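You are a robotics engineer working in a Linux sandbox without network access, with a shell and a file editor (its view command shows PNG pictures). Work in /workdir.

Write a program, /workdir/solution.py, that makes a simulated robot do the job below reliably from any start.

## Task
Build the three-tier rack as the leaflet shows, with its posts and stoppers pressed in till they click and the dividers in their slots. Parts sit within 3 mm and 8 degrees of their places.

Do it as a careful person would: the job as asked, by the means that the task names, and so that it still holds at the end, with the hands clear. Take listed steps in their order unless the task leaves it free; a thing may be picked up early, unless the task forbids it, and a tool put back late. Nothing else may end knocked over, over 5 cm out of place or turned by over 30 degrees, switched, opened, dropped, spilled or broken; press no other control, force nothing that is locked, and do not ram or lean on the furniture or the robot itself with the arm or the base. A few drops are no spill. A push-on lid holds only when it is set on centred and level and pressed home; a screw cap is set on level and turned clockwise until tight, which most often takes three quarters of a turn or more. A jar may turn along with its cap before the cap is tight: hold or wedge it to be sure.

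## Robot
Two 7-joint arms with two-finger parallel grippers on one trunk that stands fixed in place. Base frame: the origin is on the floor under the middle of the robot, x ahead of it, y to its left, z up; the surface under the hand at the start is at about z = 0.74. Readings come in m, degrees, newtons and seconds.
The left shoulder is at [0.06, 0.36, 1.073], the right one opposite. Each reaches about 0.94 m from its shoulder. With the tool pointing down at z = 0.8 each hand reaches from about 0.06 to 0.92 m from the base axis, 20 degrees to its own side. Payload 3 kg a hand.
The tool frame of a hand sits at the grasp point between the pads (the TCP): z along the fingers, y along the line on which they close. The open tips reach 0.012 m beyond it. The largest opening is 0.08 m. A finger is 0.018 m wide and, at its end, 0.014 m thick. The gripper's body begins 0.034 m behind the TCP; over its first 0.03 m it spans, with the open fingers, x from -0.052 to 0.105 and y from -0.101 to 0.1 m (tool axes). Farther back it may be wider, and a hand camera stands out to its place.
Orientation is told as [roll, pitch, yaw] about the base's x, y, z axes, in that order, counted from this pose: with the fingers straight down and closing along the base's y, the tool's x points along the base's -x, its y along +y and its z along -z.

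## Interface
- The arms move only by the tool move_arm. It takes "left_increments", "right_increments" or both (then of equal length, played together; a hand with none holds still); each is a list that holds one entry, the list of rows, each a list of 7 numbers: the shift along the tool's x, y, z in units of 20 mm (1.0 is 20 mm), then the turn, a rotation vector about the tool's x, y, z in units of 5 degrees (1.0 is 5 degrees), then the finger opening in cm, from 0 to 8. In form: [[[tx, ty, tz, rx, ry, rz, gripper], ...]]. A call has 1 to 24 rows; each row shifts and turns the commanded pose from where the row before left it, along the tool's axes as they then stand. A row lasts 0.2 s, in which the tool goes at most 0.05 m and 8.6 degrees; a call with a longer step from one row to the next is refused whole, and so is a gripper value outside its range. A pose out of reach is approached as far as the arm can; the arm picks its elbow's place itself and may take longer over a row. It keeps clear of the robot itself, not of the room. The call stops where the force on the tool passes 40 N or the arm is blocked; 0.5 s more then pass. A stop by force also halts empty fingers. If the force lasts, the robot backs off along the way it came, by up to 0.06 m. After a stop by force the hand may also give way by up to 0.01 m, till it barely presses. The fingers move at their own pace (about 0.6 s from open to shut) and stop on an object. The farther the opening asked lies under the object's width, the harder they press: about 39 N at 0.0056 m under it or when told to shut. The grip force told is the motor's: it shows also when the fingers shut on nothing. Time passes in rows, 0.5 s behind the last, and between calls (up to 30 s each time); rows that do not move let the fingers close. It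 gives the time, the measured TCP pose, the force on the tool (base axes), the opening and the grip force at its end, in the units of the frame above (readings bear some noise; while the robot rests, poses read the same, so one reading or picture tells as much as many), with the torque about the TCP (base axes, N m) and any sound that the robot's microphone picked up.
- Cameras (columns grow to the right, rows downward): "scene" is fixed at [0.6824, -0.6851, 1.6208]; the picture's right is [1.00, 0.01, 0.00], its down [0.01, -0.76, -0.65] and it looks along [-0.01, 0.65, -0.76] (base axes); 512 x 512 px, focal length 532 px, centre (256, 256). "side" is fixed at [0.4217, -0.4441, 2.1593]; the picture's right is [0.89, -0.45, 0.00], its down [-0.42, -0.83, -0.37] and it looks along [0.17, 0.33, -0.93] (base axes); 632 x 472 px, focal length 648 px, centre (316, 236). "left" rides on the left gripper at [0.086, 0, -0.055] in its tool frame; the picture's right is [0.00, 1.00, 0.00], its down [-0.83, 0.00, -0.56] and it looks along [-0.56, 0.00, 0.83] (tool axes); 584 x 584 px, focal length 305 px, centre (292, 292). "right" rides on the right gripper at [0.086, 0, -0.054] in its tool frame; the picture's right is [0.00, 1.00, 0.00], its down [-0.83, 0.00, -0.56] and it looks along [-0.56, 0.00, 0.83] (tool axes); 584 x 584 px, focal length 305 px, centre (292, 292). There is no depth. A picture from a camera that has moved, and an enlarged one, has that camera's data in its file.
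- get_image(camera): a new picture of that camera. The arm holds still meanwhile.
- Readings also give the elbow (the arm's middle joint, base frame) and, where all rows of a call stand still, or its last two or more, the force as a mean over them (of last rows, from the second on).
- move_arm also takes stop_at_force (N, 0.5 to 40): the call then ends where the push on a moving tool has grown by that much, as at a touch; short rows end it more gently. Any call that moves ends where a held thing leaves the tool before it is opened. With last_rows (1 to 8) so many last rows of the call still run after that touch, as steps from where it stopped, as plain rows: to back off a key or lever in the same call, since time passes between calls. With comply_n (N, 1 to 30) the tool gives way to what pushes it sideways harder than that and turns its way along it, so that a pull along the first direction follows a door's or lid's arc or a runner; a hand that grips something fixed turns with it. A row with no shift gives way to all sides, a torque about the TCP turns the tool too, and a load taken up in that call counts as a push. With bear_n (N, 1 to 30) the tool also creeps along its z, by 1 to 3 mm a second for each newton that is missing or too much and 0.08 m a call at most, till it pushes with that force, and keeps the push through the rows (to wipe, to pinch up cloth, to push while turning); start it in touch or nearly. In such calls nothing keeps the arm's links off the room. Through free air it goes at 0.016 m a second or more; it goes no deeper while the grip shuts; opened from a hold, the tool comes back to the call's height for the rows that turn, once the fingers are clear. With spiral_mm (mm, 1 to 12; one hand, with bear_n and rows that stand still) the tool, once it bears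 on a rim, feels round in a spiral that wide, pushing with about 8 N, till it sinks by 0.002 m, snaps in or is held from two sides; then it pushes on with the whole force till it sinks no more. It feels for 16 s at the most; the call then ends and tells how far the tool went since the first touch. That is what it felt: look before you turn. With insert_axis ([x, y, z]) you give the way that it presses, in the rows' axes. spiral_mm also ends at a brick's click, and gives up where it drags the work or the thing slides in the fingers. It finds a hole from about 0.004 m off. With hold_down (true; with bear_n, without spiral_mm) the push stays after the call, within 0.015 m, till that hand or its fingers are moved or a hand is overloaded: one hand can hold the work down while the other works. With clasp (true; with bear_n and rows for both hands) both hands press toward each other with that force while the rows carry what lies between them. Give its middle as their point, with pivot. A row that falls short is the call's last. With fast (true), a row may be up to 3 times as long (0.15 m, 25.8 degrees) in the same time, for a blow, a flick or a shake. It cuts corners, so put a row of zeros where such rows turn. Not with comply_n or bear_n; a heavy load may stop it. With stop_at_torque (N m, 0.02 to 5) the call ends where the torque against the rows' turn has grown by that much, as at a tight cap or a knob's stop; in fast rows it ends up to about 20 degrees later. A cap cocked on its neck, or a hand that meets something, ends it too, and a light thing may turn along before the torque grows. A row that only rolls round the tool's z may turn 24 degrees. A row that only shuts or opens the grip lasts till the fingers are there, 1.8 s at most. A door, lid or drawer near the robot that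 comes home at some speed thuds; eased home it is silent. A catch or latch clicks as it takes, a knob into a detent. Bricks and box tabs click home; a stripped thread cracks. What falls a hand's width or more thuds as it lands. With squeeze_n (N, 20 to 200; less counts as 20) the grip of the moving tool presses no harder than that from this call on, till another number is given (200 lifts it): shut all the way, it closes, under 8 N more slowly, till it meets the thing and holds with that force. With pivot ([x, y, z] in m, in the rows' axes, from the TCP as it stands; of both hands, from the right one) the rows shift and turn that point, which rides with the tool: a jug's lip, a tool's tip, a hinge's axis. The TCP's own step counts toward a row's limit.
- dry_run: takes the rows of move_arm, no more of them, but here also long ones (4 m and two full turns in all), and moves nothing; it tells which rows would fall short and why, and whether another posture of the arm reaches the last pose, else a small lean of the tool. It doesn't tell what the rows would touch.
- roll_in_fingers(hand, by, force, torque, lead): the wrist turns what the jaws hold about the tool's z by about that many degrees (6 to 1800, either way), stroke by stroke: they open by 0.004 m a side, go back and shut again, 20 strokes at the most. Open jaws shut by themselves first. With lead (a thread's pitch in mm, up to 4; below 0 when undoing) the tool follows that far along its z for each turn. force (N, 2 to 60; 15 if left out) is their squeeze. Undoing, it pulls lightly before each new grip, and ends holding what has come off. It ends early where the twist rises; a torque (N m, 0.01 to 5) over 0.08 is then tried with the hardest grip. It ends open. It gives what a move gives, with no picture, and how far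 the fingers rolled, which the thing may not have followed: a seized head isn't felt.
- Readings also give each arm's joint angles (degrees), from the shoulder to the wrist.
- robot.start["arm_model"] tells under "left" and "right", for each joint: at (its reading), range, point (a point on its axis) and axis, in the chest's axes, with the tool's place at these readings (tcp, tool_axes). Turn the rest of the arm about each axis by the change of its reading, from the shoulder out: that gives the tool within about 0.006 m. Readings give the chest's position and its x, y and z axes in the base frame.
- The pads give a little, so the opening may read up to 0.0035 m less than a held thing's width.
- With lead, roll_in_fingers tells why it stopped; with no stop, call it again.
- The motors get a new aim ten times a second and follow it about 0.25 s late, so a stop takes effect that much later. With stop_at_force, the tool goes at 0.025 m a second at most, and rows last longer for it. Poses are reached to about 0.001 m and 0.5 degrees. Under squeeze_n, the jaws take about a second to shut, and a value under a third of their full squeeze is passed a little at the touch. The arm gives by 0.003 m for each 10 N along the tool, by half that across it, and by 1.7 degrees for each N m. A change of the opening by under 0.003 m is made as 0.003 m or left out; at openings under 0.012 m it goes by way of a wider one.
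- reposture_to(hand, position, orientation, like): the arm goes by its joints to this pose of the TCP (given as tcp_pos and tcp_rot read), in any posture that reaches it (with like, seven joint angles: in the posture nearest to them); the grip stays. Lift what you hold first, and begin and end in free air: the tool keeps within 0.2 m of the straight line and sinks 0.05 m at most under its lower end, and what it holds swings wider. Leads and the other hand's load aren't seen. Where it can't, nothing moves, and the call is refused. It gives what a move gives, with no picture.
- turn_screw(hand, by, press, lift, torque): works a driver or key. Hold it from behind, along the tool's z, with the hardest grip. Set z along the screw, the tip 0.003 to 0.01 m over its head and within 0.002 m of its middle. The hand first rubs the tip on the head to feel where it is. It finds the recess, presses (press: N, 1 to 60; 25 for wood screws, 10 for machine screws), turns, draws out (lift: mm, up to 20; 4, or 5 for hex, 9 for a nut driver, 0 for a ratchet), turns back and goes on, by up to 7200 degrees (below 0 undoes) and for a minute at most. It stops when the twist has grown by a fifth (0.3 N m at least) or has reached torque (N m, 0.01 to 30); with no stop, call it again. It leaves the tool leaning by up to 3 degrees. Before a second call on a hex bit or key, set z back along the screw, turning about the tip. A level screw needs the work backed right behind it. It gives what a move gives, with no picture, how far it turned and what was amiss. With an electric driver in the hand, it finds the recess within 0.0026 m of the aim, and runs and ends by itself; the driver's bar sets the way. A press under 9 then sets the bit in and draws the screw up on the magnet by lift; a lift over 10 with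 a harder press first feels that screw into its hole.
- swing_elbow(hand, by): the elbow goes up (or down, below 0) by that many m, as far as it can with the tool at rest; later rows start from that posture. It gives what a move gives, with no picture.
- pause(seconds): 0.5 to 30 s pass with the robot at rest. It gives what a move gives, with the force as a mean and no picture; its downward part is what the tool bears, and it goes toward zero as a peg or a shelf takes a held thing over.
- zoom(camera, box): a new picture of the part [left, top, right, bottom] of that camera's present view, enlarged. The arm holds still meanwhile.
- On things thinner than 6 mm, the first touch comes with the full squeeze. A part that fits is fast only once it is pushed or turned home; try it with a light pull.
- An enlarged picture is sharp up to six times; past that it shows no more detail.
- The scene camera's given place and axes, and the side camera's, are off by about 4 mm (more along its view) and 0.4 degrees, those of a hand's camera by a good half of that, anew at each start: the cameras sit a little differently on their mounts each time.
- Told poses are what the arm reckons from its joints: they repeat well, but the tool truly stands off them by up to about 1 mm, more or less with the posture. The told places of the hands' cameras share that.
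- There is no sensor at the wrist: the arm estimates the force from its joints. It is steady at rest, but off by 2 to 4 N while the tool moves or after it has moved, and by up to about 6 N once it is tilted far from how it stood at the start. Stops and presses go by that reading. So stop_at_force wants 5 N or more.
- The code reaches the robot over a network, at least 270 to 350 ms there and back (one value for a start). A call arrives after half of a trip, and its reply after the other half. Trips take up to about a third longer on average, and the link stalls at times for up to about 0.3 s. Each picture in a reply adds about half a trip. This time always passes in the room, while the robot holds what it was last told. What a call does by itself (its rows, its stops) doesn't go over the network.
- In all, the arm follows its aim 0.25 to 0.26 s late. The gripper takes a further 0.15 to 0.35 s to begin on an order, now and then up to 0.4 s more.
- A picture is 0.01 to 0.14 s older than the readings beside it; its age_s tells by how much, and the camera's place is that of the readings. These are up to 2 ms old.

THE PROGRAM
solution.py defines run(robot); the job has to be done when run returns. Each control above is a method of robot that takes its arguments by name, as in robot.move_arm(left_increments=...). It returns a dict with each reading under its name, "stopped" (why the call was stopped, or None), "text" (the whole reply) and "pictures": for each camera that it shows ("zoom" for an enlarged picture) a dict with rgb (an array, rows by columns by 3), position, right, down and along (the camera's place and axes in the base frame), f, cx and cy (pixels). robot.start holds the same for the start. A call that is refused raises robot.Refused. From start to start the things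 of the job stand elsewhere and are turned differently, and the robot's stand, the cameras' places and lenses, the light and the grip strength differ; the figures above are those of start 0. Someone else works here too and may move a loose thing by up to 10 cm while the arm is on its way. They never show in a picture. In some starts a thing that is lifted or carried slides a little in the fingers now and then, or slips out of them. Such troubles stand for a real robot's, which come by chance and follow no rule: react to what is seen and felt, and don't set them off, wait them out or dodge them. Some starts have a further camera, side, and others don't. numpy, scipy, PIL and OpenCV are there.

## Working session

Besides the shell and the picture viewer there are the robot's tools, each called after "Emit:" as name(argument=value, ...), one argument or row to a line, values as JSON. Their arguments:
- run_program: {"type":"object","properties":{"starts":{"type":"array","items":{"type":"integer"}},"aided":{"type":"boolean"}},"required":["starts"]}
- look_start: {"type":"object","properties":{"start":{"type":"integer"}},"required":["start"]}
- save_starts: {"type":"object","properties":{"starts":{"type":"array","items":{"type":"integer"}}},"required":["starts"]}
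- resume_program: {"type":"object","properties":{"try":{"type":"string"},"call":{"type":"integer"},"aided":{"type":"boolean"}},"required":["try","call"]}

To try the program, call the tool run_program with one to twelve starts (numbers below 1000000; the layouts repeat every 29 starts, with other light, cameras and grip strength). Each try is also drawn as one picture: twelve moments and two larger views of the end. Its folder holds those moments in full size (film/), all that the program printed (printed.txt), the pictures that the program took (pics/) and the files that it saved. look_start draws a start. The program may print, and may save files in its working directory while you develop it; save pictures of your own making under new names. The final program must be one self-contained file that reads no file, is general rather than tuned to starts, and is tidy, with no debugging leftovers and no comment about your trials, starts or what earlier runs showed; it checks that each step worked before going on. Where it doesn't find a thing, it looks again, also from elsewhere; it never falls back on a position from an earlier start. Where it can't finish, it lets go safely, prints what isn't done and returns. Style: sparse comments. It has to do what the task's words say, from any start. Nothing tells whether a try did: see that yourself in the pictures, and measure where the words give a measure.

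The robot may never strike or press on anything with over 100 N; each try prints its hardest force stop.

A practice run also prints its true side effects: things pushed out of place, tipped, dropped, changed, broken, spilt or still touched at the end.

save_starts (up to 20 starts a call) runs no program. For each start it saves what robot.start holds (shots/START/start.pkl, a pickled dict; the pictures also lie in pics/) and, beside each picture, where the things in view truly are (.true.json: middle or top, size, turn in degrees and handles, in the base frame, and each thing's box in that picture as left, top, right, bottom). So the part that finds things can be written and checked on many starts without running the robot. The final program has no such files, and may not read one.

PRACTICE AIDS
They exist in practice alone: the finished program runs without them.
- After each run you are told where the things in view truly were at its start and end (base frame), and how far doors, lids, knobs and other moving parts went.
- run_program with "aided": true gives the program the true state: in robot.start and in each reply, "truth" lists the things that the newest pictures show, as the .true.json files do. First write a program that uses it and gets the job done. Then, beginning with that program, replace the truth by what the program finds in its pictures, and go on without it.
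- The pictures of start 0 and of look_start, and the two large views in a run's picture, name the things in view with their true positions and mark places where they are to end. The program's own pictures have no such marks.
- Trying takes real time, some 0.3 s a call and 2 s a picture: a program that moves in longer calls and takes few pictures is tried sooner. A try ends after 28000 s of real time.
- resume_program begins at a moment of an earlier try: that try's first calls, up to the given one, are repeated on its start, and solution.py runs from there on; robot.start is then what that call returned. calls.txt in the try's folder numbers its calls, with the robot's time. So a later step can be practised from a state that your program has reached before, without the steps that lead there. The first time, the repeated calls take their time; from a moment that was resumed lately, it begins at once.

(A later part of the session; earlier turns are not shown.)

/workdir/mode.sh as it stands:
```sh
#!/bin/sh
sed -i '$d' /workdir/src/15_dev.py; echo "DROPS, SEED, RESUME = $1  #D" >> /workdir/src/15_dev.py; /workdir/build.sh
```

```bash
cd /workdir && sed -n 1,130p runs/058_start289/log.txt | cut -c1-230; grep -n "TROUBLE" runs/058_start289/log.txt
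```

```text
resumed /workdir/runs/055_start289/trouble0277.pkl 277.3
STEP divider lavender [0.8014 0.1753 0.7532]
TROUBLE the yellow divider cannot be set down as it is held 
STEP divider lavender [0.8014 0.1753 0.7532]
TROUBLE the yellow divider cannot be set down as it is held 
STEP divider lavender [0.8014 0.1753 0.7532]
TROUBLE the yellow divider cannot be set down as it is held 
   aim (0.6978 -0.1695 0.7810 -181.6 -0.0 22.0) 1.8
      t284 r (0.6154 -0.4917 1.0892 20.1 0.2 1.3) err [0.2, -0.1, -0.3] [-0.4, 0.2, -0.3] F [-0.3, -0.7, 2.1] w 0.08 q [4, 4, -18, 111, 1, 67, -34]   
      t285 r (0.5996 -0.5700 1.1097 0.2 -0.1 -0.2) err [-0.4, 0.0, -0.3] [0.2, -0.1, -0.2] F [-0.1, -0.1, -0.5] w 0.08 q [0, 4, -22, 108, 2, 68, -23]   
      t287 r (0.6001 -0.5699 1.1096 0.2 -0.1 -0.2) err [0.2, 0.1, -0.3] [0.1, -0.1, -0.1] F [-0.1, 1.1, -0.2] w 0.08 q [-12, 4, -10, 108, 1, 68, -22] elbow  
      t293 l (0.6826 -0.0532 0.8536 -152.9 0.0 7.2) err [0.2, -0.3, -0.4] [0.1, 0.0, 0.1] F [-0.9, 2.2, 0.3] w 0.0027 q [20, 51, 20, 78, -27, 53, -104]   
      t295 l (0.6965 -0.1712 0.8082 -181.7 -0.1 22.1) err [-1.3, -1.7, 2.2] [-0.1, -0.1, 0.1] F [-7.2, 2.7, 6.2] w 0.0027 q [32, 68, 16, 56, -41, 45, -119]   
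      t297 l (0.6965 -0.1708 0.8083 -181.7 -0.4 22.1) err [0.0, 0.4, 0.1] [-0.1, -0.3, 0.0] F [-1.3, 0.5, -1.8] w 0.0027 q [41, 66, 1, 58, -23, 41, -125] elbow  
      t298 l (0.6970 -0.1713 0.8043 -181.8 -0.2 22.2) err [-0.8, -1.8, 5.3] [-0.2, -0.2, 0.2] F [-4.0, -0.3, 7.9] w 0.0027 q [41, 67, 1, 57, -24, 41, -125]   
      t299 l (0.6972 -0.1713 0.8043 -181.5 0.2 21.9) err [-0.6, -1.8, 5.3] [0.1, 0.2, -0.1] F [-5.4, 0.3, 13.7] w 0.0027 q [41, 67, 2, 57, -23, 41, -125]   
      t300 l (0.6977 -0.1700 0.8027 -181.8 0.4 22.3) err [-0.1, -0.5, 3.7] [-0.2, 0.4, 0.3] F [-9.0, 1.5, 20.9] w 0.0027 q [40, 67, 2, 58, -24, 40, -125]   
TROUBLE the left arm falls short 
      t301 l (0.6980 -0.1682 0.8026 -181.5 0.1 22.1) err [0.3, 1.8, -10.7] [0.2, -0.3, -0.2] F [-2.8, -0.6, 5.7] w 0.0027 q [40, 66, 2, 58, -24, 40, -125]   
STEP divider lavender [0.8014 0.1753 0.7532]
TROUBLE the yellow divider cannot be set down as it is held 
      t302 l (0.6989 -0.1667 0.8093 -181.4 0.1 21.9) err [0.9, 1.5, -3.8] [0.1, 0.0, -0.2] F [-1.1, -2.3, -1.4] w 0.0027 q [40, 66, 2, 59, -24, 41, -125]   
STEP divider lavender [0.8014 0.1753 0.7532]
TROUBLE the yellow divider cannot be set down as it is held 
      t304 l (0.6986 -0.1665 0.8133 -181.4 0.1 21.9) err [-0.3, 0.2, 0.1] [0.0, 0.0, 0.0] F [-1.4, -2.7, -2.2] w 0.0027 q [40, 65, 2, 59, -24, 41, -125]   
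   aim (0.6978 -0.1695 0.7810 -181.6 -0.0 22.0) 1.2
      t305 l (0.6983 -0.1688 0.8057 -181.5 -0.2 21.9) err [0.5, 0.7, -0.3] [0.1, -0.2, -0.1] F [-0.3, 0.9, -0.4] w 0.0027 q [40, 66, 2, 58, -24, 41, -125]   
      t306 l (0.6982 -0.1699 0.8025 -181.6 -0.1 22.0) err [0.4, -0.4, 3.5] [0.0, -0.1, -0.0] F [-1.2, 0.7, 4.8] w 0.0027 q [40, 67, 2, 57, -24, 41, -125]   
      t307 l (0.6982 -0.1701 0.8025 -181.6 0.1 22.1) err [0.4, -0.6, 3.5] [-0.1, 0.1, 0.1] F [0.3, 0.5, 9.1] w 0.0027 q [40, 67, 2, 57, -24, 41, -125]   
      t308 l (0.6981 -0.1703 0.8024 -181.7 0.2 22.2) err [0.3, -0.8, 3.4] [-0.1, 0.2, 0.2] F [-1.1, 0.7, 14.7] w 0.0027 q [40, 67, 2, 57, -24, 41, -125]   
      t310 l (0.6978 -0.1699 0.8023 -181.7 -0.1 22.0) err [0.0, -0.4, 24.3] [-0.1, -0.1, -0.0] F [-1.2, 1.1, 0.9] w 0.0027 q [40, 67, 2, 57, -24, 41, -125] {'stop_at_force': 7} stopped in row 3 (left hand): the force on the tool c
      t311 l (0.6976 -0.1682 0.8025 -181.7 -0.1 22.0) err [-0.2, 1.7, 0.2] [0.0, 0.0, 0.0] F [-1.3, 0.1, -0.2] w 0.0199 q [40, 66, 2, 58, -24, 41, -125]   
      t313 l (0.6975 -0.1681 0.8375 -181.6 -0.1 22.0) err [-0.2, 1.2, 0.1] [0.1, 0.0, 0.0] F [-0.8, 1.1, -1.7] w 0.0199 q [40, 62, 2, 60, -24, 42, -125]   
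      t314 l (0.6977 -0.1692 0.8308 -181.7 -0.1 22.0) err [-0.1, 0.3, -0.2] [-0.1, -0.1, -0.0] F [0.0, 0.4, 0.2] w 0.0199 q [40, 63, 2, 60, -24, 42, -125]   
      t315 l (0.6975 -0.1697 0.8406 -181.7 -0.0 22.1) err [-0.3, -0.2, -0.4] [-0.1, 0.0, 0.1] F [-1.1, 0.4, -0.1] w 0.08 q [40, 62, 2, 60, -24, 43, -125]   
   confirm yellow divider 0.93 moved [1.1, 0.6, 0.1] lean 0 turn 0.1
   picture v001_at_divider
      t322 l (0.6905 0.2343 0.9572 -31.1 0.0 -2.7) err [0.0, 0.2, 1.1] [0.4, 0.0, 0.1] F [-1.0, 0.2, -0.6] w 0.08 q [26, 23, -17, 107, 10, 49, -26]   
      t324 l (0.6882 0.3192 0.9819 0.3 0.0 -15.1) err [-0.8, 0.3, 1.6] [0.3, 0.0, -0.1] F [-1.8, 0.6, -0.8] w 0.08 q [28, 15, -24, 120, 9, 32, -2]   
      t326 l (0.6887 0.3194 0.9810 0.3 0.2 -15.1) err [-0.0, 0.4, 0.1] [0.1, 0.2, -0.1] F [-1.0, 0.0, -0.7] w 0.08 q [4, 14, 0, 120, -2, 32, 6] elbow  
      t331 l (0.7879 0.3574 0.9984 -89.9 0.0 -0.2) err [0.1, 0.3, 0.0] [0.1, 0.0, -0.2] F [-1.1, -0.4, 1.2] w 0.08 q [-9, 37, 12, 76, -8, 68, -86]   
      t334 r (0.6723 -0.1789 0.9803 0.0 -0.2 -15.1) err [-0.9, 0.5, -1.1] [0.0, -0.2, -0.1] F [0.5, -0.7, 1.2] w 0.08 q [12, 15, 6, 117, -11, 34, 25]   
      t339 r (0.7744 -0.2170 0.9990 90.2 0.1 0.3) err [-0.3, 0.6, -0.8] [0.2, 0.1, 0.3] F [-0.5, -2.5, -0.9] w 0.08 q [-2, 38, 19, 76, -12, 68, -73]   
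      t341 r (0.7749 -0.2170 0.9997 90.1 0.2 0.1) err [0.3, 0.4, 0.2] [0.0, 0.2, -0.0] F [0.4, -1.4, -0.4] w 0.08 q [10, 37, 1, 76, -1, 68, -78] elbow  
      t346 r (0.6801 0.0614 0.9812 0.1 -0.2 -15.1) err [0.0, 0.9, -0.2] [0.1, -0.2, -0.1] F [-0.1, -1.1, 0.3] w 0.08 q [45, 35, -12, 86, -3, 47, 38]   
      t351 r (0.7284 -0.0059 0.9998 90.1 -0.1 -0.3) err [-0.1, -0.1, 0.0] [0.1, -0.1, -0.3] F [-0.4, 0.8, -0.4] w 0.08 q [23, 44, 7, 65, -5, 72, -60]   
   picture v002_review
   confirm lavender tray 0.90 moved [0.3, 1.0, 0.1] lean 0 turn -0.0
   confirm pink tray 0.35 moved [-1.0, 1.2, 0.1] lean 0 turn -0.9
   confirm teal tray 0.83 moved [0.2, 0.4, -0.8] lean 0 turn 0.0
   confirm yellow divider 0.80 moved [0.4, 0.1, -0.7] lean 0 turn 0.1
   confirm yellow divider 0.88 moved [-0.1, 0.3, -0.6] lean 0 turn 0.0
   confirm yellow divider 0.52 moved [0.1, 0.8, 0.2] lean 0 turn 0.4
   confirm white post 0.82 moved [0.1, 0.1, 0.1] lean 0 turn -0.0
   confirm white post 0.87 moved [-0.0, 0.2, 0.3] lean 0 turn -0.0
   confirm white post 0.86 moved [-0.2, 0.4, -0.0] lean 0 turn 0.0
   confirm white post 0.89 moved [0.1, -0.1, 0.3] lean 0 turn 0.0
   confirm white post 0.89 moved [0.1, 0.0, 0.1] lean 0 turn 0.0
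   confirm white post 0.88 moved [-0.3, 0.3, 0.1] lean 0 turn -0.0
   confirm white post 0.87 moved [-0.0, -0.0, 0.3] lean 0 turn 0.0
   confirm white post 0.85 moved [0.1, 0.1, 0.2] lean 0 turn 0.0
   confirm white stopper 0.86 moved [-1.0, 0.5, -0.3] lean 91 turn -0.3
   confirm white stopper 0.89 moved [3.6, 0.1, -0.1] lean 87 turn 0.9
   confirm white stopper 0.81 moved [-0.5, 0.5, 0.2] lean 90 turn -0.4
   confirm white stopper 0.87 moved [-0.5, 0.4, 0.1] lean 88 turn -0.4
search [0.8824 0.3327] {'tray': 1, 'post': 0, 'divider': 0, 'stopper': 0}
      t359 l (0.8178 0.3316 0.9399 -0.0 0.2 -15.1) err [-0.6, 0.2, -0.1] [-0.0, 0.2, -0.1] F [-0.5, 1.0, 0.8] w 0.08 q [5, 38, -3, 88, 2, 40, 1]   
      t364 l (0.8260 0.3480 0.9421 -90.0 0.0 0.1) err [-0.2, 0.1, -0.6] [0.0, 0.0, 0.1] F [0.4, 0.6, -0.9] w 0.08 q [-7, 49, 12, 64, -10, 68, -85]   
      t368 l (0.8145 0.3223 0.9402 -170.1 0.0 24.9) err [0.1, 0.2, 0.2] [-0.1, 0.0, -0.1] F [-1.3, 1.2, -0.9] w 0.08 q [-14, 37, 20, 95, -34, 29, -144]   
      t370 l (0.8145 0.3222 0.9397 -170.1 -0.2 24.8) err [0.1, 0.1, -0.4] [-0.1, -0.2, -0.2] F [0.0, 2.5, 0.1] w 0.08 q [1, 35, 2, 96, -15, 25, -155] elbow  
   confirm white post 0.93 moved [0.2, -0.2, 0.1] lean 0 turn -0.0
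   confirm white post 0.92 moved [0.5, -0.2, 0.0] lean 0 turn -0.0
   picture v003_search
   found pink tray [0.8827 0.3502 0.7693] lean 0
bring back [-9.4, -75.3, -0.0] [-9.4, -75.3, -0.0] ('left', np.float64(0.7), '(0.7418 0.1423 0.7793 -87.2 -0.0 12.0)')
      t376 r (0.5991 -0.5698 1.1106 -0.2 -0.1 0.0) err [-0.9, 0.2, 0.6] [-0.2, -0.1, 0.0] F [-1.4, -2.6, -0.7] w 0.08 q [-2, 4, -20, 108, 1, 68, -22]   
      t377 r (0.5996 -0.5695 1.1101 -0.2 -0.1 0.0) err [-0.1, 0.4, -0.1] [-0.1, -0.1, 0.0] F [-0.8, -0.9, -0.4] w 0.08 q [-14, 4, -7, 108, 0, 68, -21] elbow  
      t381 l (0.7422 0.1297 0.8382 -87.1 -0.2 11.8) err [-0.3, -0.2, 0.2] [0.1, -0.2, -0.2] F [-0.1, 2.5, 1.0] w 0.0222 q [29, 50, -11, 78, -2, 58, -64]   
      t383 l (0.7425 0.1337 0.8186 -87.1 -0.2 11.8) err [0.2, -0.3, 0.2] [0.1, -0.2, -0.2] F [-0.7, 0.4, 0.9] w 0.0222 q [29, 52, -11, 78, -2, 56, -64]   
      t385 l (0.7423 0.1427 0.7786 -87.1 0.3 12.3) err [0.5, 0.4, -0.7] [0.1, 0.3, 0.3] F [0.3, 0.3, 2.4] w 0.0222 q [28, 55, -11, 78, -3, 52, -64] {'stop_at_force': 10}  
      t387 l (0.7421 0.1423 0.7788 -87.1 0.2 12.3) err [0.1, -0.2, -0.3] [-0.0, 0.1, 0.2] F [0.6, -0.3, 2.6] w 0.0027 q [28, 55, -11, 78, -3, 52, -64]   
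      t391 l (0.7324 0.0675 0.7789 -87.1 0.1 12.3) err [-0.2, 0.3, -0.1] [0.0, -0.0, 0.1] F [0.3, 3.7, 1.9] w 0.0027 q [32, 60, -10, 69, -3, 58, -58] {'stop_at_force': 15}  
      t393 l (0.7324 0.0679 0.7788 -87.1 0.2 12.3) err [-0.1, 0.6, -0.1] [-0.0, 0.1, 0.1] F [-0.2, 3.0, 1.2] w 0.0218 q [32, 60, -10, 69, -3, 58, -58]   
      t395 l (0.7327 0.0551 0.8378 -87.1 0.2 12.3) err [-0.3, 0.3, 0.3] [-0.0, 0.0, 0.1] F [-0.3, 1.4, 0.1] w 0.0218 q [33, 55, -9, 69, -4, 63, -58]   
      t400 l (0.7293 0.0703 0.9400 -0.3 -0.3 -14.8) err [-0.4, 1.1, 0.0] [-0.3, -0.3, 0.2] F [0.2, 0.8, -0.4] w 0.08 q [47, 36, -26, 95, 14, 39, 16]   
      t401 l (0.7292 0.0697 0.9404 -0.2 0.0 -14.9) err [-0.4, 0.1, 0.4] [-0.1, 0.1, 0.0] F [-1.4, 1.7, -1.0] w 0.08 q [30, 33, -7, 95, -4, 38, 28] elbow  
      t406 l (0.7783 0.0897 0.9469 -89.9 0.0 -0.2) err [-0.1, -0.4, -0.2] [0.1, 0.0, -0.2] F [-1.6, 1.4, 0.7] w 0.08 q [13, 49, 12, 63, -10, 68, -65]   
      t411 l (0.7253 0.0599 0.9399 -169.9 -0.2 25.1) err [-0.4, 0.1, -0.1] [0.1, -0.2, 0.1] F [0.6, 2.3, -0.6] w 0.08 q [12, 33, 16, 98, -41, 35, -115]   
      t412 l (0.7260 0.0600 0.9402 -169.9 0.0 24.8) err [0.5, 0.2, 0.2] [0.1, 0.1, -0.2] F [-1.0, 1.2, -0.4] w 0.08 q [26, 32, -1, 99, -27, 31, -123] elbow  
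   rack moved [0.1, -0.2, 0.0, -0.0, -0.0, 0.1]
STEP divider lavender [0.7923 0.1016 0.7533]
pick yellow divider at [ 0.7136 -0.1684  0.7698] left cost 1.97 (0.6986 -0.1681 0.7818 -181.1 -0.0 22.0)
      t416 l (0.6985 -0.1680 0.8267 -181.1 -0.1 21.8) err [-0.1, 0.1, -0.1] [0.1, -0.1, -0.2] F [-0.9, 0.4, -0.1] w 0.0499 q [38, 64, 6, 59, -28, 43, -123]   
   confirm yellow divider 0.91 moved [-0.0, -1.1, 0.1] lean 0 turn -0.6
   picture v004_at_divider
   grip (0.6986 -0.1691 0.7819 -181.8 -0.0 22.0) 0.020 cost 2.43
      t419 l (0.6985 -0.1679 0.8239 -181.0 -0.1 21.8) err [-0.1, 0.2, 0.1] [0.2, -0.0, -0.1] F [-1.2, 1.0, 2.4] w 0.0199 q [38, 64, 6, 59, -28, 43, -123]   
      t420 l (0.6985 -0.1694 0.8238 -181.9 -0.1 22.1) err [-0.1, -0.3, -0.1] [-0.1, -0.1, 0.1] F [-0.2, 1.7, 0.4] w 0.0199 q [38, 64, 6, 59, -28, 43, -124]   
      t421 l (0.6988 -0.1695 0.8152 -181.9 -0.1 22.2) err [0.2, -0.4, 0.3] [-0.1, -0.1, 0.2] F [-1.1, -0.3, 1.3] w 0.0199 q [38, 65, 5, 58, -28, 42, -124]   
      t424 l (0.6984 -0.1696 0.7814 -181.9 -0.1 22.2) err [-0.2, -0.5, -0.5] [-0.1, -0.1, 0.2] F [-1.5, -0.1, 3.2] w 0.0199 q [39, 70, 5, 55, -28, 41, -123] {'stop_at_force': 10}  
      t425 l (0.6984 -0.1697 0.7815 -181.9 -0.1 22.1) err [-0.1, -0.4, -0.2] [-0.1, -0.0, 0.0] F [-0.7, -0.1, 3.1] w 0.0039 q [39, 70, 5, 55, -28, 41, -123]   
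      t427 l (0.6990 -0.1689 0.8113 -181.9 -0.1 22.1) err [0.5, 0.5, -0.3] [-0.0, -0.0, 0.0] F [-1.1, 1.5, -1.7] w 0.0039 q [38, 66, 6, 58, -28, 42, -123]   
   aim (0.7771 0.1008 0.7849 -177.1 -0.0 22.0) 0.4
      t431 l (0.7769 0.1013 0.8403 -176.9 0.2 22.1) err [-0.2, 0.5, -0.6] [0.2, 0.2, 0.1] F [-0.8, 1.1, -1.0] w 0.0039 q [16, 47, 5, 89, -27, 26, -136]   
   watch 92 cost 2.28 (0.7921 -0.0974 0.9244 90.0 0.0 -36.0)
      t435 r (0.7923 -0.0975 0.9243 89.7 -0.1 -36.2) err [0.2, -0.1, -0.1] [-0.3, -0.1, -0.2] F [-0.4, -1.7, -0.7] w 0.08 q [-10, 53, 34, 75, 11, 51, -86]   
      t437 r (0.7924 -0.0974 0.9238 89.8 0.0 -35.9) err [0.2, 0.1, -0.6] [-0.1, 0.0, 0.2] F [-1.8, -1.9, -1.7] w 0.08 q [3, 49, 16, 74, 29, 54, -94] elbow  
      t438 r (0.7920 -0.0977 0.9243 89.8 0.1 -36.0) err [-0.2, -0.2, -0.1] [-0.2, 0.1, 0.1] F [-1.6, -1.4, -2.8] w 0.08 q [12, 48, 1, 73, 41, 58, -99] elbow  
   inspect [('yellow divider', 247, 0.99), ('lavender tray', 775, 0.93)] held [1.3, -0.0, -3.1, -0.0, 5.9, -0.0] tier [-0.6, 0.2, -0.0, -0.0, -0.0, -0.1] drift [0.2, -0.2, 0.3, -0.1, 0.2, 0.1] [0.1, 0.4, -0.7, 0.1, -0.0, -0.1]
   picture v005_insp_divider
      t441 l (0.7761 0.0998 0.8369 -177.0 0.2 16.1) err [-0.5, -0.4, -0.7] [0.2, 0.2, -0.0] F [-0.2, 1.6, 0.0] w 0.0039 q [13, 49, 9, 85, -23, 33, -141]   
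   inspect [('yellow divider', 249, 0.98), ('lavender tray', 700, 0.91)] held [0.2, -0.0, -0.4, -0.0, -0.0, -0.0] tier [0.1, 0.0, 0.0, -0.0, -0.0, -0.0] drift [0.3, -0.2, 0.3, -0.1, 0.2, 0.1] [0.1, -0.3, -0.9, -0.1, -0.0, -0.0]
   picture v006_insp_divider
      t443 l (0.7765 0.1000 0.8209 -177.4 0.2 16.1) err [-0.0, -0.2, -1.2] [-0.2, 0.2, -0.1] F [0.1, 2.1, 2.4] w 0.0039 q [13, 51, 9, 84, -24, 32, -141]   
      t448 l (0.7766 0.0998 0.7814 -177.4 0.2 16.2) err [0.1, -0.4, 5.3] [-0.2, 0.2, 0.0] F [-0.7, 0.8, 0.2] w 0.0039 q [15, 55, 6, 82, -22, 29, -141] {'stop_at_force': 7} stopped in row 19 (left hand): the force on the tool chang
   down to 0.3 mm, aside [0.1, -0.6]
      t450 l (0.7756 0.1008 0.7814 -177.4 0.2 16.2) err [-1.0, 1.0, 0.0] [0.0, 0.0, 0.0] F [-0.4, 0.4, 0.0] w 0.0199 q [15, 55, 6, 83, -23, 29, -141]   
      t452 l (0.7759 0.1004 0.8264 -177.4 0.2 16.2) err [-0.3, 0.3, 0.0] [0.0, 0.0, 0.0] F [0.2, 0.8, -1.0] w 0.0199 q [14, 50, 8, 85, -22, 32, -142]   
   seated yellow divider 257 0.98 [0.3, 0.3, 0.2, -0.2, 0.0, -0.2]
   picture v007_done_divider
      t460 l (0.7013 0.2855 0.9573 -26.1 0.0 -4.1) err [-0.7, -0.7, -0.0] [0.4, -0.0, 0.2] F [-0.3, -0.3, -0.5] w 0.0796 q [19, 22, -14, 107, 9, 48, -26]   
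      t462 l (0.6878 0.3181 0.9815 0.0 0.1 -14.8) err [-1.2, -0.8, 1.2] [0.0, 0.1, 0.2] F [-0.6, -0.1, -0.6] w 0.0796 q [24, 14, -20, 119, 7, 32, 0]   
      t463 l (0.6879 0.3185 0.9806 0.1 0.2 -14.8) err [-0.7, -0.1, -0.1] [0.0, 0.2, 0.1] F [0.7, 0.7, 0.8] w 0.0796 q [4, 14, -1, 119, -2, 32, 5] elbow  
      t468 l (0.7874 0.3572 0.9985 -90.0 -0.1 -0.1) err [-0.4, 0.1, 0.1] [-0.0, -0.1, -0.1] F [-0.4, 0.7, 0.8] w 0.0796 q [-8, 37, 12, 76, -8, 68, -86]   
      t473 r (0.6732 -0.1786 0.9816 -0.1 0.0 -15.0) err [-0.0, 0.8, 0.2] [-0.1, 0.0, 0.0] F [1.3, -0.2, 0.6] w 0.08 q [54, 19, -38, 117, 12, 34, 10]   
      t475 r (0.6733 -0.1793 0.9817 -0.2 -0.1 -15.2) err [0.1, -0.2, 0.2] [-0.2, -0.1, -0.2] F [-0.8, -1.3, 0.9] w 0.08 q [27, 15, -10, 117, -4, 33, 20] elbow  
      t476 r (0.6733 -0.1794 0.9815 -0.3 -0.1 -15.2) err [0.1, -0.3, 0.0] [-0.3, -0.1, -0.2] F [-0.3, -0.5, 0.9] w 0.08 q [17, 15, 0, 117, -8, 34, 24] elbow  
      t481 r (0.7745 -0.2181 0.9993 90.0 -0.1 0.1) err [-0.2, -0.5, -0.5] [0.0, -0.1, 0.1] F [0.9, -1.5, 1.2] w 0.08 q [1, 37, 14, 76, -9, 68, -74]   
      t483 r (0.7743 -0.2180 0.9998 89.9 -0.1 0.0) err [-0.3, -0.2, 0.2] [-0.1, -0.1, -0.0] F [0.8, -1.1, 1.1] w 0.08 q [11, 36, 1, 76, -1, 67, -78] elbow  
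      t487 r (0.6802 0.0607 0.9819 -0.1 0.0 -15.1) err [0.1, 0.2, 0.5] [-0.1, 0.0, -0.1] F [-0.2, -1.7, 1.0] w 0.08 q [46, 35, -12, 86, -2, 48, 38]   
3:TROUBLE the yellow divider cannot be set down as it is held 
5:TROUBLE the yellow divider cannot be set down as it is held 
7:TROUBLE the yellow divider cannot be set down as it is held 
18:TROUBLE the left arm falls short 
21:TROUBLE the yellow divider cannot be set down as it is held 
24:TROUBLE the yellow divider cannot be set down as it is held 
284:TROUBLE the pink tray slipped out 
684:TROUBLE the white stopper slipped out 
```

View /workdir/runs/058_start289/film.png

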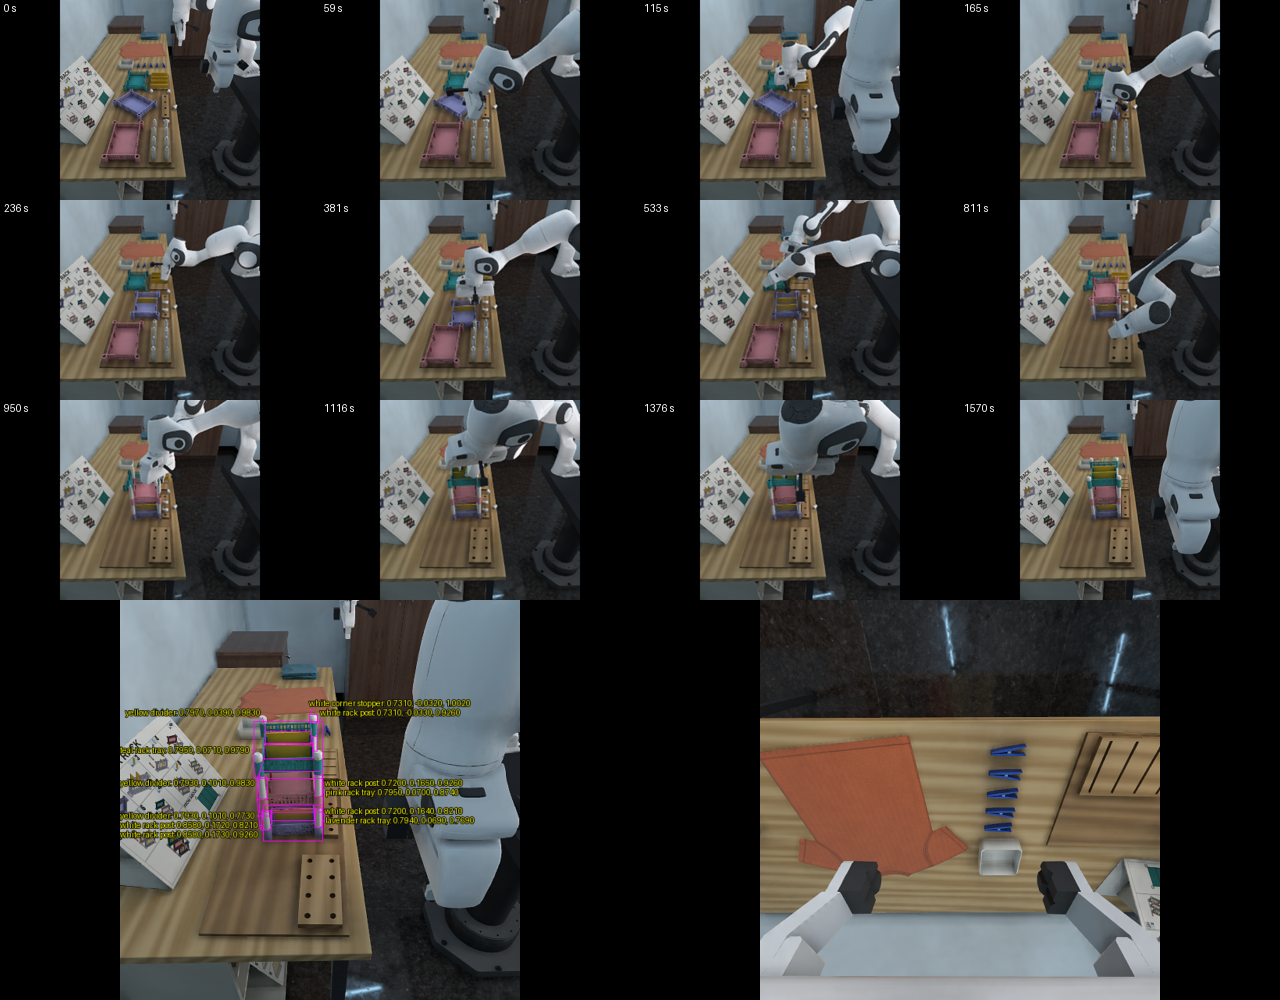

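```bash
cd /workdir && ./mode.sh "{}, 0, '/workdir/runs/055_start284'"; grep -n -B4 -A3 "TROUBLE" runs/055_start284/log.txt | sed -n 1,9p | cut -c1-220
```

```text
2559 solution.py
188-      t306 r (0.5897 0.1481 0.8199 30.0 0.3 -11.9) err [-0.2, -0.1, -0.1] [-0.0, 0.2, 0.1] F [0.8, 0.6, -1.7] w 0.0179 q [50, 47, -6, 91, 4, 31, 13]   
189-      t307 r (0.5896 0.1481 0.8499 30.0 0.3 -11.9) err [-0.2, -0.1, -0.0] [-0.0, 0.1, 0.0] F [-1.0, 0.6, -1.7] w 0.0165 q [50, 43, -7, 92, 3, 34, 13]   
190-   aim (0.8138 -0.1493 0.8439 30.0 -0.0 -12.0) 0.1
191-      t310 r (0.7295 -0.0382 0.8825 30.0 -0.0 -12.1) err [-84.3, 111.1, 4.6] [0.0, 0.0, -0.1] F [0.7, 1.0, -0.7] w 0.0 q [30, 41, -5, 90, 6, 37, -8]  stopped in row 10 (right hand): the held thing left the tool; the 
192:TROUBLE the white post slipped out 
193-      t312 r (0.7294 -0.0380 0.8823 30.1 0.0 -12.1) err [-0.1, 0.2, -0.2] [0.1, 0.0, -0.0] F [0.6, 1.0, -0.7] w 0.0319 q [30, 41, -5, 90, 6, 37, -8]   
194-      t313 r (0.7293 -0.0382 0.9220 30.1 0.0 -12.1) err [-0.2, -0.1, -0.4] [0.1, 0.0, -0.0] F [0.5, 1.2, -0.7] w 0.0319 q [30, 38, -5, 90, 6, 41, -8]   
195-search [ 0.7298 -0.038 ] {'tray': 0, 'post': 1, 'divider': 0, 'stopper': 0}
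--
```

Emit:
resume_program(
  try="055_start284",
  call=142,
)

```text
start 284: the program ran to its end; ended at 937 s after 267 calls; force stops 0; side effects: none; picture: runs/059_start284/film.png
truly, at the start (base frame, m): lavender rack tray middle [0.745, -0.05, 0.769], turned -90.0 degrees; pink rack tray middle [0.783, 0.215, 0.769], turned -90.0 degrees; teal rack tray middle [0.79, -0.315, 0.769], turned -90.0 degrees; yellow divider middle [0.627, -0.24, 0.769], turned -90.0 degrees; yellow divider middle [0.627, -0.292, 0.769], turned -90.0 degrees; yellow divider middle [0.627, -0.344, 0.769], turned -90.0 degrees; yellow divider middle [0.627, -0.396, 0.769], turned -90.0 degrees; white rack post middle [0.59, 0.305, 0.796], turned 180.0 degrees; white rack post middle [0.59, 0.253, 0.796], turned 180.0 degrees; white rack post middle [0.59, 0.201, 0.796], turned 180.0 degrees; white rack post middle [0.59, 0.149, 0.796], turned 180.0 degrees; white rack post middle [0.645, 0.305, 0.796], turned 180.0 degrees; white rack post middle [0.645, 0.253, 0.796], turned 180.0 degrees; white rack post middle [0.645, 0.201, 0.796], turned 180.0 degrees; white rack post middle [0.645, 0.149, 0.796], turned 180.0 degrees; white corner stopper middle [0.562, 0.103, 0.76], turned 8.0 degrees
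truly, at the end (base frame, m): lavender rack tray middle [0.748, -0.043, 0.769], turned -91.0 degrees; pink rack tray middle [0.783, 0.215, 0.769], turned -90.0 degrees; teal rack tray middle [0.79, -0.315, 0.769], turned -90.0 degrees; yellow divider middle [0.747, -0.074, 0.773], turned -91.0 degrees; yellow divider middle [0.748, -0.013, 0.773], turned -91.0 degrees; yellow divider middle [0.627, -0.344, 0.769], turned -90.0 degrees; yellow divider middle [0.627, -0.396, 0.769], turned -90.0 degrees; white rack post middle [0.59, 0.305, 0.796], turned 180.0 degrees; white rack post middle [0.59, 0.253, 0.796], turned 180.0 degrees; white rack post middle [0.59, 0.201, 0.796], turned 180.0 degrees; white rack post middle [0.719, 0.019, 0.776], turned -46.0 degrees; white rack post middle [0.645, 0.305, 0.796], turned 180.0 degrees; white rack post middle [0.645, 0.253, 0.796], turned 180.0 degrees; white rack post middle [0.645, 0.201, 0.796], turned 180.0 degrees; white rack post middle [0.645, 0.149, 0.796], turned 180.0 degrees; white corner stopper middle [0.593, -0.001, 0.775], turned -67.0 degrees
Trying again, as the fingers missed the white post.
Trying again, as the fingers missed the white post.
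Trying again, as the fingers missed the white post.
Trying again, as the fingers missed the white post.
Trying again, as the fingers missed the white post.
Trying again, as the white post does not lie as it seemed.
Trying again, as the fingers missed the white post.
Trying again, as the fingers missed the white post.
Trying again, as the white post does not lie as it seemed.
The rack is not finished, as the white post does not lie as it seemed. Not complete: the posts on the lavender tray, the next tray on the lavender tray, the posts on the pink tray, the next tray on the pink tray, the dividers on the teal tray, the stoppers on the teal tray.
```

```bash
cd /workdir && cp bak/final_l.py solution.py; grep -v "^      t" runs/059_start284/log.txt | cut -c1-200 | sed -n 1,110p; ls runs/059_start284/*.jpg | xargs -n1 basename | tr '\n' ' '
```

```text
resumed /workdir/runs/055_start284/trouble0310.pkl 310.1
search [ 0.7298 -0.038 ] {'tray': 0, 'post': 1, 'divider': 0, 'stopper': 0}
   rack moved [-0.1, -0.1, -0.0, 0.0, -0.0, -0.0]
   confirm white stopper 0.88 moved [-0.1, -0.2, 0.4] lean 72 turn 0.1
   confirm white stopper 0.91 moved [0.1, -0.2, 0.1] lean 90 turn 0.1
   stray post 877 [0.87   0.2489 0.8243] [80.0, 84.0, 44.0] 0.17 [0.8658 0.2473 0.8226] lean 71
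   stray post 670 [0.7099 0.0082 0.7771] [68.0, 56.0, 56.0] 0.89 [0.7133 0.0108 0.7769] lean 117
   stray post 129 [ 0.7464 -0.076   0.7695] [100.0, 0.0, 24.0] 0.31 [ 0.7407 -0.0836  0.7757] lean 84
   picture v001_search
   found white post [0.7133 0.0108 0.7769] lean 117
   picture v002_review
   confirm lavender tray 0.90 moved [-0.1, -0.1, -0.0] lean 0 turn 0.0
   confirm pink tray 0.85 moved [-0.0, -0.0, -0.1] lean 0 turn 0.0
   confirm teal tray 0.83 moved [0.1, 0.0, -0.3] lean 0 turn 0.1
   confirm yellow divider 0.88 moved [0.1, 0.0, -0.3] lean 0 turn -0.1
   confirm yellow divider 0.91 moved [0.1, 0.1, -0.2] lean 0 turn 0.1
   confirm white post 0.80 moved [0.1, 0.0, -0.0] lean 0 turn -0.0
   confirm white post 0.87 moved [0.1, 0.0, -0.1] lean 0 turn 0.0
   confirm white post 0.90 moved [-0.1, -0.1, -0.0] lean 0 turn 0.0
   confirm white post 0.85 moved [0.0, -0.0, -0.1] lean 0 turn 0.0
   confirm white post 0.88 moved [-0.1, -0.1, -0.1] lean 0 turn 0.0
   confirm white post 0.90 moved [-0.1, -0.1, -0.0] lean 0 turn 0.0
   confirm white post 0.91 moved [-0.1, -0.1, -0.1] lean 0 turn 0.0
   confirm white stopper 0.90 moved [-0.0, -0.0, 0.4] lean 90 turn 0.2
   confirm white stopper 0.89 moved [0.1, 0.0, 0.0] lean 90 turn -0.3
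   confirm white stopper 0.86 moved [0.0, 0.0, -0.2] lean 73 turn -0.1
   confirm white stopper 0.88 moved [-0.1, 0.1, -0.2] lean 90 turn -0.1
   confirm white post 0.78 moved [0.1, 0.1, 0.1] lean 117 turn -0.1
STEP post lavender [ 0.814  -0.1495  0.7752]
relay post 120 [3.4, 3.4, 3.5, 3.6, 3.6, 3.8, 3.8, 3.9] 20.2
pick white post at [0.7134 0.011  0.7769] left cost 20.20 (0.6832 -0.0153 0.8047 41.0 0.0 45.0)
   confirm white post 0.88 moved [-0.4, 0.4, 1.3] lean 118 turn 0.2
   picture v003_at_post
   confirm white post 0.91 moved [0.8, -0.0, -0.0] lean 119 turn -0.0
   picture v004_at_post
   grip (0.6837 -0.0150 0.8054 -138.9 0.0 12.0) 0.029 cost 10.69
TROUBLE the fingers missed the white post 
   picture v005_review
   confirm lavender tray 0.89 moved [0.1, -0.0, 0.1] lean 0 turn -0.0
   confirm pink tray 0.87 moved [0.2, -0.0, -0.0] lean 0 turn -0.0
   confirm teal tray 0.80 moved [0.0, -0.0, -0.1] lean 0 turn -0.0
   confirm yellow divider 0.89 moved [0.2, 0.0, 0.1] lean 0 turn 0.1
   confirm yellow divider 0.90 moved [0.3, -0.0, -0.3] lean 0 turn -0.0
   confirm white post 0.84 moved [0.1, -0.2, -0.1] lean 0 turn -0.0
   confirm white post 0.88 moved [0.1, -0.1, -0.1] lean 0 turn 0.0
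   confirm white post 0.88 moved [0.1, -0.2, 0.0] lean 0 turn 0.0
   confirm white post 0.90 moved [0.1, -0.2, -0.1] lean 0 turn 0.0
   confirm white post 0.83 moved [0.2, 0.0, -0.1] lean 0 turn 0.0
   confirm white post 0.91 moved [0.1, 0.0, -0.2] lean 0 turn 0.0
   confirm white post 0.92 moved [0.1, -0.2, -0.1] lean 0 turn 0.0
   confirm white stopper 0.90 moved [0.1, -0.0, 0.0] lean 90 turn -0.1
   confirm white stopper 0.89 moved [-0.0, -0.0, 0.2] lean 90 turn 0.1
   confirm white stopper 0.86 moved [0.1, -0.0, 0.1] lean 73 turn 0.0
   confirm white stopper 0.90 moved [0.1, -0.1, 0.5] lean 88 turn 0.1
   confirm white post 0.80 moved [-0.4, -0.5, -1.1] lean 117 turn -0.0
STEP post lavender [ 0.8141 -0.1495  0.7754]
relay post 120 [3.4, 3.4, 3.5, 3.6, 3.6, 3.8, 3.8, 3.9] 12.6
pick white post at [0.7138 0.0113 0.7782] left cost 12.63 (0.6837 -0.0150 0.8064 -138.9 0.0 30.0)
   confirm white post 0.91 moved [0.1, -0.3, 0.5] lean 119 turn -0.0
   picture v006_at_post
   grip (0.6838 -0.0152 0.8064 -138.9 0.0 30.0) 0.029 cost 12.54
TROUBLE the fingers missed the white post 
   picture v007_review
   confirm lavender tray 0.89 moved [-0.1, 0.1, -0.1] lean 0 turn -0.0
   confirm pink tray 0.85 moved [-0.1, 0.1, -0.1] lean 0 turn 0.0
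   confirm teal tray 0.84 moved [-0.1, -0.2, 0.3] lean 0 turn 0.0
   confirm yellow divider 0.92 moved [-0.0, -0.2, -0.2] lean 0 turn 0.0
   confirm yellow divider 0.90 moved [-0.3, -0.1, 0.1] lean 0 turn 0.0
   confirm white post 0.79 moved [-0.3, 0.1, 0.0] lean 0 turn -0.0
   confirm white post 0.85 moved [-0.2, -0.0, 0.1] lean 0 turn -0.0
   confirm white post 0.93 moved [-0.0, 0.1, 0.0] lean 0 turn 0.0
   confirm white post 0.87 moved [-0.2, 0.2, 0.0] lean 0 turn 0.0
   confirm white post 0.87 moved [-0.3, 0.0, -0.0] lean 0 turn -0.0
   confirm white post 0.90 moved [-0.2, -0.1, 0.2] lean 0 turn 0.0
   confirm white post 0.92 moved [-0.2, 0.3, 0.1] lean 0 turn 0.0
   confirm white stopper 0.92 moved [-0.1, -0.1, 0.1] lean 90 turn -0.0
   confirm white stopper 0.90 moved [-0.0, -0.1, 0.0] lean 89 turn 0.0
   confirm white stopper 0.86 moved [-0.1, -0.1, -0.0] lean 72 turn 0.4
   confirm white stopper 0.90 moved [-0.1, -0.1, -0.3] lean 91 turn -0.2
   confirm white post 0.79 moved [-0.2, -0.4, -1.8] lean 117 turn -1.1
STEP post lavender [ 0.8139 -0.1494  0.7753]
relay post 120 [3.4, 3.4, 3.5, 3.6, 3.6, 3.8, 3.8, 3.9] 13.0
pick white post at [0.7139 0.0111 0.7787] right cost 13.02 (0.6838 -0.0152 0.8054 41.1 0.0 -12.0)
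   confirm white post 0.75 moved [-1.1, -1.4, -0.6] lean 118 turn -1.0
   picture v008_at_post
   grip (0.6823 -0.0161 0.8054 40.1 0.0 -12.0) 0.029 cost 13.39
TROUBLE the fingers missed the white post 
   picture v009_review
   confirm lavender tray 0.89 moved [-0.1, 0.2, 0.1] lean 0 turn -0.0
   confirm pink tray 0.86 moved [0.1, -0.1, 0.1] lean 0 turn -0.0
   confirm teal tray 0.84 moved [0.2, 0.3, -0.3] lean 0 turn 0.0
   confirm yellow divider 0.88 moved [-0.2, 0.1, 0.2] lean 0 turn -0.0
   confirm yellow divider 0.90 moved [0.2, 0.0, 0.2] lean 0 turn -0.1
   confirm white post 0.83 moved [0.1, -0.0, 0.0] lean 0 turn -0.0
   confirm white post 0.89 moved [0.1, 0.1, 0.0] lean 0 turn 0.0
   confirm white post 0.90 moved [0.2, -0.2, 0.0] lean 0 turn -0.0
   confirm white post 0.85 moved [0.1, -0.1, -0.0] lean 0 turn 0.0
   confirm white post 0.85 moved [0.1, -0.0, 0.1] lean 0 turn 0.0
   confirm white post 0.92 moved [0.1, 0.0, 0.1] lean 0 turn 0.0
   confirm white post 0.92 moved [0.1, -0.1, -0.1] lean 0 turn 0.0
   confirm white stopper 0.90 moved [0.1, 0.1, 0.1] lean 88 turn 0.5
   confirm white stopper 0.90 moved [0.1, 0.1, 0.2] lean 88 turn 0.1
   confirm white stopper 0.84 moved [0.1, 0.1, 0.0] lean 73 turn -0.3
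   confirm white stopper 0.89 moved [0.2, 0.1, 0.2] lean 90 turn 0.4
   confirm white post 0.83 moved [1.5, 0.8, -1.1] lean 117 turn -1.5
   picture v010_review
   confirm lavender tray 0.90 moved [-0.0, 0.0, -0.1] lean 0 turn 0.0
   confirm pink tray 0.87 moved [-0.2, 0.0, -0.1] lean 0 turn -0.0
   confirm teal tray 0.82 moved [-0.0, -0.2, 0.1] lean 0 turn -0.0
   confirm yellow divider 0.90 moved [-0.1, 0.0, 0.2] lean 0 turn -0.0
v001_search.jpg v002_review.jpg v003_at_post.jpg v004_at_post.jpg v005_review.jpg v006_at_post.jpg v007_review.jpg v008_at_post.jpg v009_review.jpg v010_review.jpg v011_at_post.jpg v012_review.jpg v013_at_post.jpg v014_at_post.jpg v015_at_post.jpg v016_review.jpg v017_at_post.jpg v018_review.jpg v019_review.jpg v020_at_post.jpg v021_review.jpg v022_at_post.jpg v023_at_post.jpg v024_review.jpg v025_at_post.jpg 
```

```bash
cd /workdir && sed -n 1,60p runs/059_start284/log.txt | cut -c1-230
```

```text
resumed /workdir/runs/055_start284/trouble0310.pkl 310.1
      t312 r (0.7295 -0.0377 0.8822 30.1 0.0 -12.1) err [0.0, 0.5, -0.3] [0.1, 0.0, -0.0] F [0.6, 1.1, -0.7] w 0.0319 q [30, 41, -5, 90, 6, 37, -8]   
      t314 r (0.7295 -0.0383 0.9221 30.1 0.0 -12.1) err [0.0, -0.3, -0.3] [0.1, 0.0, -0.0] F [1.1, 1.0, 0.1] w 0.0319 q [30, 38, -5, 90, 6, 41, -8]   
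search [ 0.7298 -0.038 ] {'tray': 0, 'post': 1, 'divider': 0, 'stopper': 0}
      t316 r (0.6647 -0.0374 0.9404 0.0 0.1 -15.2) err [0.6, 0.4, 0.4] [0.0, 0.1, -0.2] F [0.3, 0.5, -0.5] w 0.08 q [45, 27, -17, 106, 0, 34, 30]   
      t317 r (0.6649 -0.0374 0.9396 -0.1 0.1 -14.9) err [0.6, 0.3, -0.5] [-0.1, 0.1, 0.2] F [1.2, 0.6, -1.3] w 0.08 q [29, 26, 0, 106, -12, 35, 38] elbow  
      t322 r (0.7301 -0.0543 0.9483 89.9 0.0 0.0) err [0.6, -0.5, 0.1] [-0.1, 0.0, 0.0] F [-0.2, 0.4, -0.1] w 0.08 q [11, 42, 19, 76, -14, 64, -58]   
      t324 r (0.7299 -0.0539 0.9484 89.8 0.1 -0.2) err [0.2, 0.1, 0.2] [-0.2, 0.1, -0.2] F [0.5, 0.8, -1.1] w 0.08 q [24, 41, 1, 76, -1, 63, -65] elbow  
      t328 r (0.6623 -0.0256 0.9399 169.9 0.0 24.9) err [-0.3, 0.9, -0.1] [-0.1, 0.0, -0.1] F [1.7, 0.9, -1.0] w 0.08 q [26, 26, 5, 108, -36, 32, -111]   
   rack moved [-0.1, -0.1, -0.0, 0.0, -0.0, -0.0]
   confirm white stopper 0.88 moved [-0.1, -0.2, 0.4] lean 72 turn 0.1
   confirm white stopper 0.91 moved [0.1, -0.2, 0.1] lean 90 turn 0.1
   stray post 877 [0.87   0.2489 0.8243] [80.0, 84.0, 44.0] 0.17 [0.8658 0.2473 0.8226] lean 71
   stray post 670 [0.7099 0.0082 0.7771] [68.0, 56.0, 56.0] 0.89 [0.7133 0.0108 0.7769] lean 117
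   stray post 129 [ 0.7464 -0.076   0.7695] [100.0, 0.0, 24.0] 0.31 [ 0.7407 -0.0836  0.7757] lean 84
   picture v001_search
   found white post [0.7133 0.0108 0.7769] lean 117
      t335 l (0.5882 0.1987 0.9794 -0.2 0.1 -14.9) err [-1.3, -0.0, -0.9] [-0.2, 0.1, 0.1] F [-1.0, -2.3, 0.6] w 0.08 q [-2, 3, 19, 135, -11, 29, 26]   
      t336 l (0.5891 0.1985 0.9800 -0.2 0.1 -14.9) err [0.1, -0.2, -0.0] [-0.1, 0.1, 0.1] F [-0.7, -0.9, 0.7] w 0.08 q [16, 2, 2, 135, -9, 29, 25] elbow  
      t341 l (0.6890 0.2373 0.9990 -90.2 0.1 0.1) err [0.2, 0.2, 0.5] [-0.2, 0.1, 0.1] F [-2.5, -1.0, 0.0] w 0.08 q [4, 20, 8, 103, -3, 58, -77]   
      t347 r (0.5967 -0.2677 0.9762 20.2 0.1 -5.3) err [0.1, -0.6, -0.0] [-0.1, 0.1, 0.0] F [0.2, -0.2, -0.4] w 0.08 q [15, 4, -6, 130, 2, 41, -12]   
      t349 r (0.5879 -0.2994 0.9813 -0.1 0.2 -15.1) err [0.2, 0.5, 0.2] [-0.1, 0.2, -0.1] F [1.6, 0.2, -0.8] w 0.08 q [14, -1, -7, 140, -4, 27, 10]   
      t354 r (0.6897 -0.3389 0.9993 90.3 -0.1 0.2) err [0.5, -0.6, -0.3] [0.3, -0.1, 0.2] F [-0.1, 1.0, -1.2] w 0.08 q [8, 18, -6, 105, 2, 57, -90]   
      t358 r (0.5878 -0.0596 0.9819 -0.0 -0.1 -15.0) err [-0.1, 0.3, 0.8] [-0.0, -0.1, -0.0] F [-0.1, 0.0, -1.7] w 0.08 q [37, 11, -6, 122, -12, 34, 40]   
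      t363 r (0.6893 -0.0991 0.9992 90.0 0.2 -0.2) err [-0.1, -0.8, -0.4] [0.0, 0.2, -0.2] F [0.0, 1.0, -0.4] w 0.08 q [19, 27, 4, 92, -2, 62, -66]   
   picture v002_review
   confirm lavender tray 0.90 moved [-0.1, -0.1, -0.0] lean 0 turn 0.0
   confirm pink tray 0.85 moved [-0.0, -0.0, -0.1] lean 0 turn 0.0
   confirm teal tray 0.83 moved [0.1, 0.0, -0.3] lean 0 turn 0.1
   confirm yellow divider 0.88 moved [0.1, 0.0, -0.3] lean 0 turn -0.1
   confirm yellow divider 0.91 moved [0.1, 0.1, -0.2] lean 0 turn 0.1
   confirm white post 0.80 moved [0.1, 0.0, -0.0] lean 0 turn -0.0
   confirm white post 0.87 moved [0.1, 0.0, -0.1] lean 0 turn 0.0
   confirm white post 0.90 moved [-0.1, -0.1, -0.0] lean 0 turn 0.0
   confirm white post 0.85 moved [0.0, -0.0, -0.1] lean 0 turn 0.0
   confirm white post 0.88 moved [-0.1, -0.1, -0.1] lean 0 turn 0.0
   confirm white post 0.90 moved [-0.1, -0.1, -0.0] lean 0 turn 0.0
   confirm white post 0.91 moved [-0.1, -0.1, -0.1] lean 0 turn 0.0
   confirm white stopper 0.90 moved [-0.0, -0.0, 0.4] lean 90 turn 0.2
   confirm white stopper 0.89 moved [0.1, 0.0, 0.0] lean 90 turn -0.3
   confirm white stopper 0.86 moved [0.0, 0.0, -0.2] lean 73 turn -0.1
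   confirm white stopper 0.88 moved [-0.1, 0.1, -0.2] lean 90 turn -0.1
   confirm white post 0.78 moved [0.1, 0.1, 0.1] lean 117 turn -0.1
STEP post lavender [ 0.814  -0.1495  0.7752]
relay post 120 [3.4, 3.4, 3.5, 3.6, 3.6, 3.8, 3.8, 3.9] 20.2
pick white post at [0.7134 0.011  0.7769] left cost 20.20 (0.6832 -0.0153 0.8047 41.0 0.0 45.0)
      t374 r (0.5991 -0.5703 1.1101 0.0 -0.1 0.1) err [-0.9, -0.3, 0.1] [0.0, -0.1, 0.1] F [0.0, 0.6, 0.8] w 0.08 q [-3, 4, -18, 108, 1, 68, -22]   
      t376 r (0.5993 -0.5700 1.1102 0.0 -0.1 0.1) err [-0.4, 0.1, 0.2] [0.0, -0.1, 0.1] F [-0.4, -0.5, -0.5] w 0.08 q [-15, 4, -6, 108, 0, 68, -22] elbow  
      t381 l (0.6795 -0.0079 0.8533 38.3 0.0 40.5) err [0.9, -0.6, 0.5] [-0.0, -0.0, 0.1] F [0.7, -1.9, -2.2] w 0.08 q [19, 62, 6, 54, 30, 86, 52]   
      t383 l (0.6834 -0.0149 0.8490 41.1 -0.1 45.2) err [0.2, 0.4, -0.7] [0.1, -0.1, 0.2] F [0.0, -0.5, -1.7] w 0.08 q [17, 66, 7, 50, 32, 88, 54]   
   confirm white post 0.88 moved [-0.4, 0.4, 1.3] lean 118 turn 0.2
   picture v003_at_post
      t389 l (0.6839 -0.0150 0.8493 -91.0 -0.1 0.7) err [0.9, 0.0, -0.9] [-0.1, -0.1, -0.0] F [-0.4, -1.2, -0.7] w 0.08 q [21, 48, 13, 80, -13, 53, -53]   
      t392 l (0.6828 -0.0155 0.8493 -138.9 0.0 12.1) err [-0.1, -0.5, -1.1] [-0.1, 0.0, 0.1] F [0.4, -1.2, -0.2] w 0.08 q [21, 47, 15, 84, -30, 50, -88]   
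      t393 l (0.6830 -0.0150 0.8503 -138.8 0.0 12.0) err [0.2, 0.2, 0.3] [0.0, 0.0, -0.0] F [0.1, -1.7, 1.0] w 0.08 q [32, 45, 1, 85, -17, 48, -95] elbow  
   confirm white post 0.91 moved [0.8, -0.0, -0.0] lean 119 turn -0.0
   picture v004_at_post
   grip (0.6837 -0.0150 0.8054 -138.9 0.0 12.0) 0.029 cost 10.69
      t395 l (0.6829 -0.0150 0.8473 -138.8 0.0 12.1) err [0.1, 0.2, 0.3] [0.0, 0.0, 0.1] F [-0.5, -2.4, 0.6] w 0.0295 q [32, 46, 1, 85, -17, 47, -94]   
      t397 l (0.6829 -0.0150 0.8474 -138.8 0.0 12.1) err [-0.8, -0.0, -0.0] [0.1, 0.0, 0.1] F [-0.5, -2.3, 0.6] w 0.0295 q [32, 46, 1, 85, -17, 47, -94]   
```

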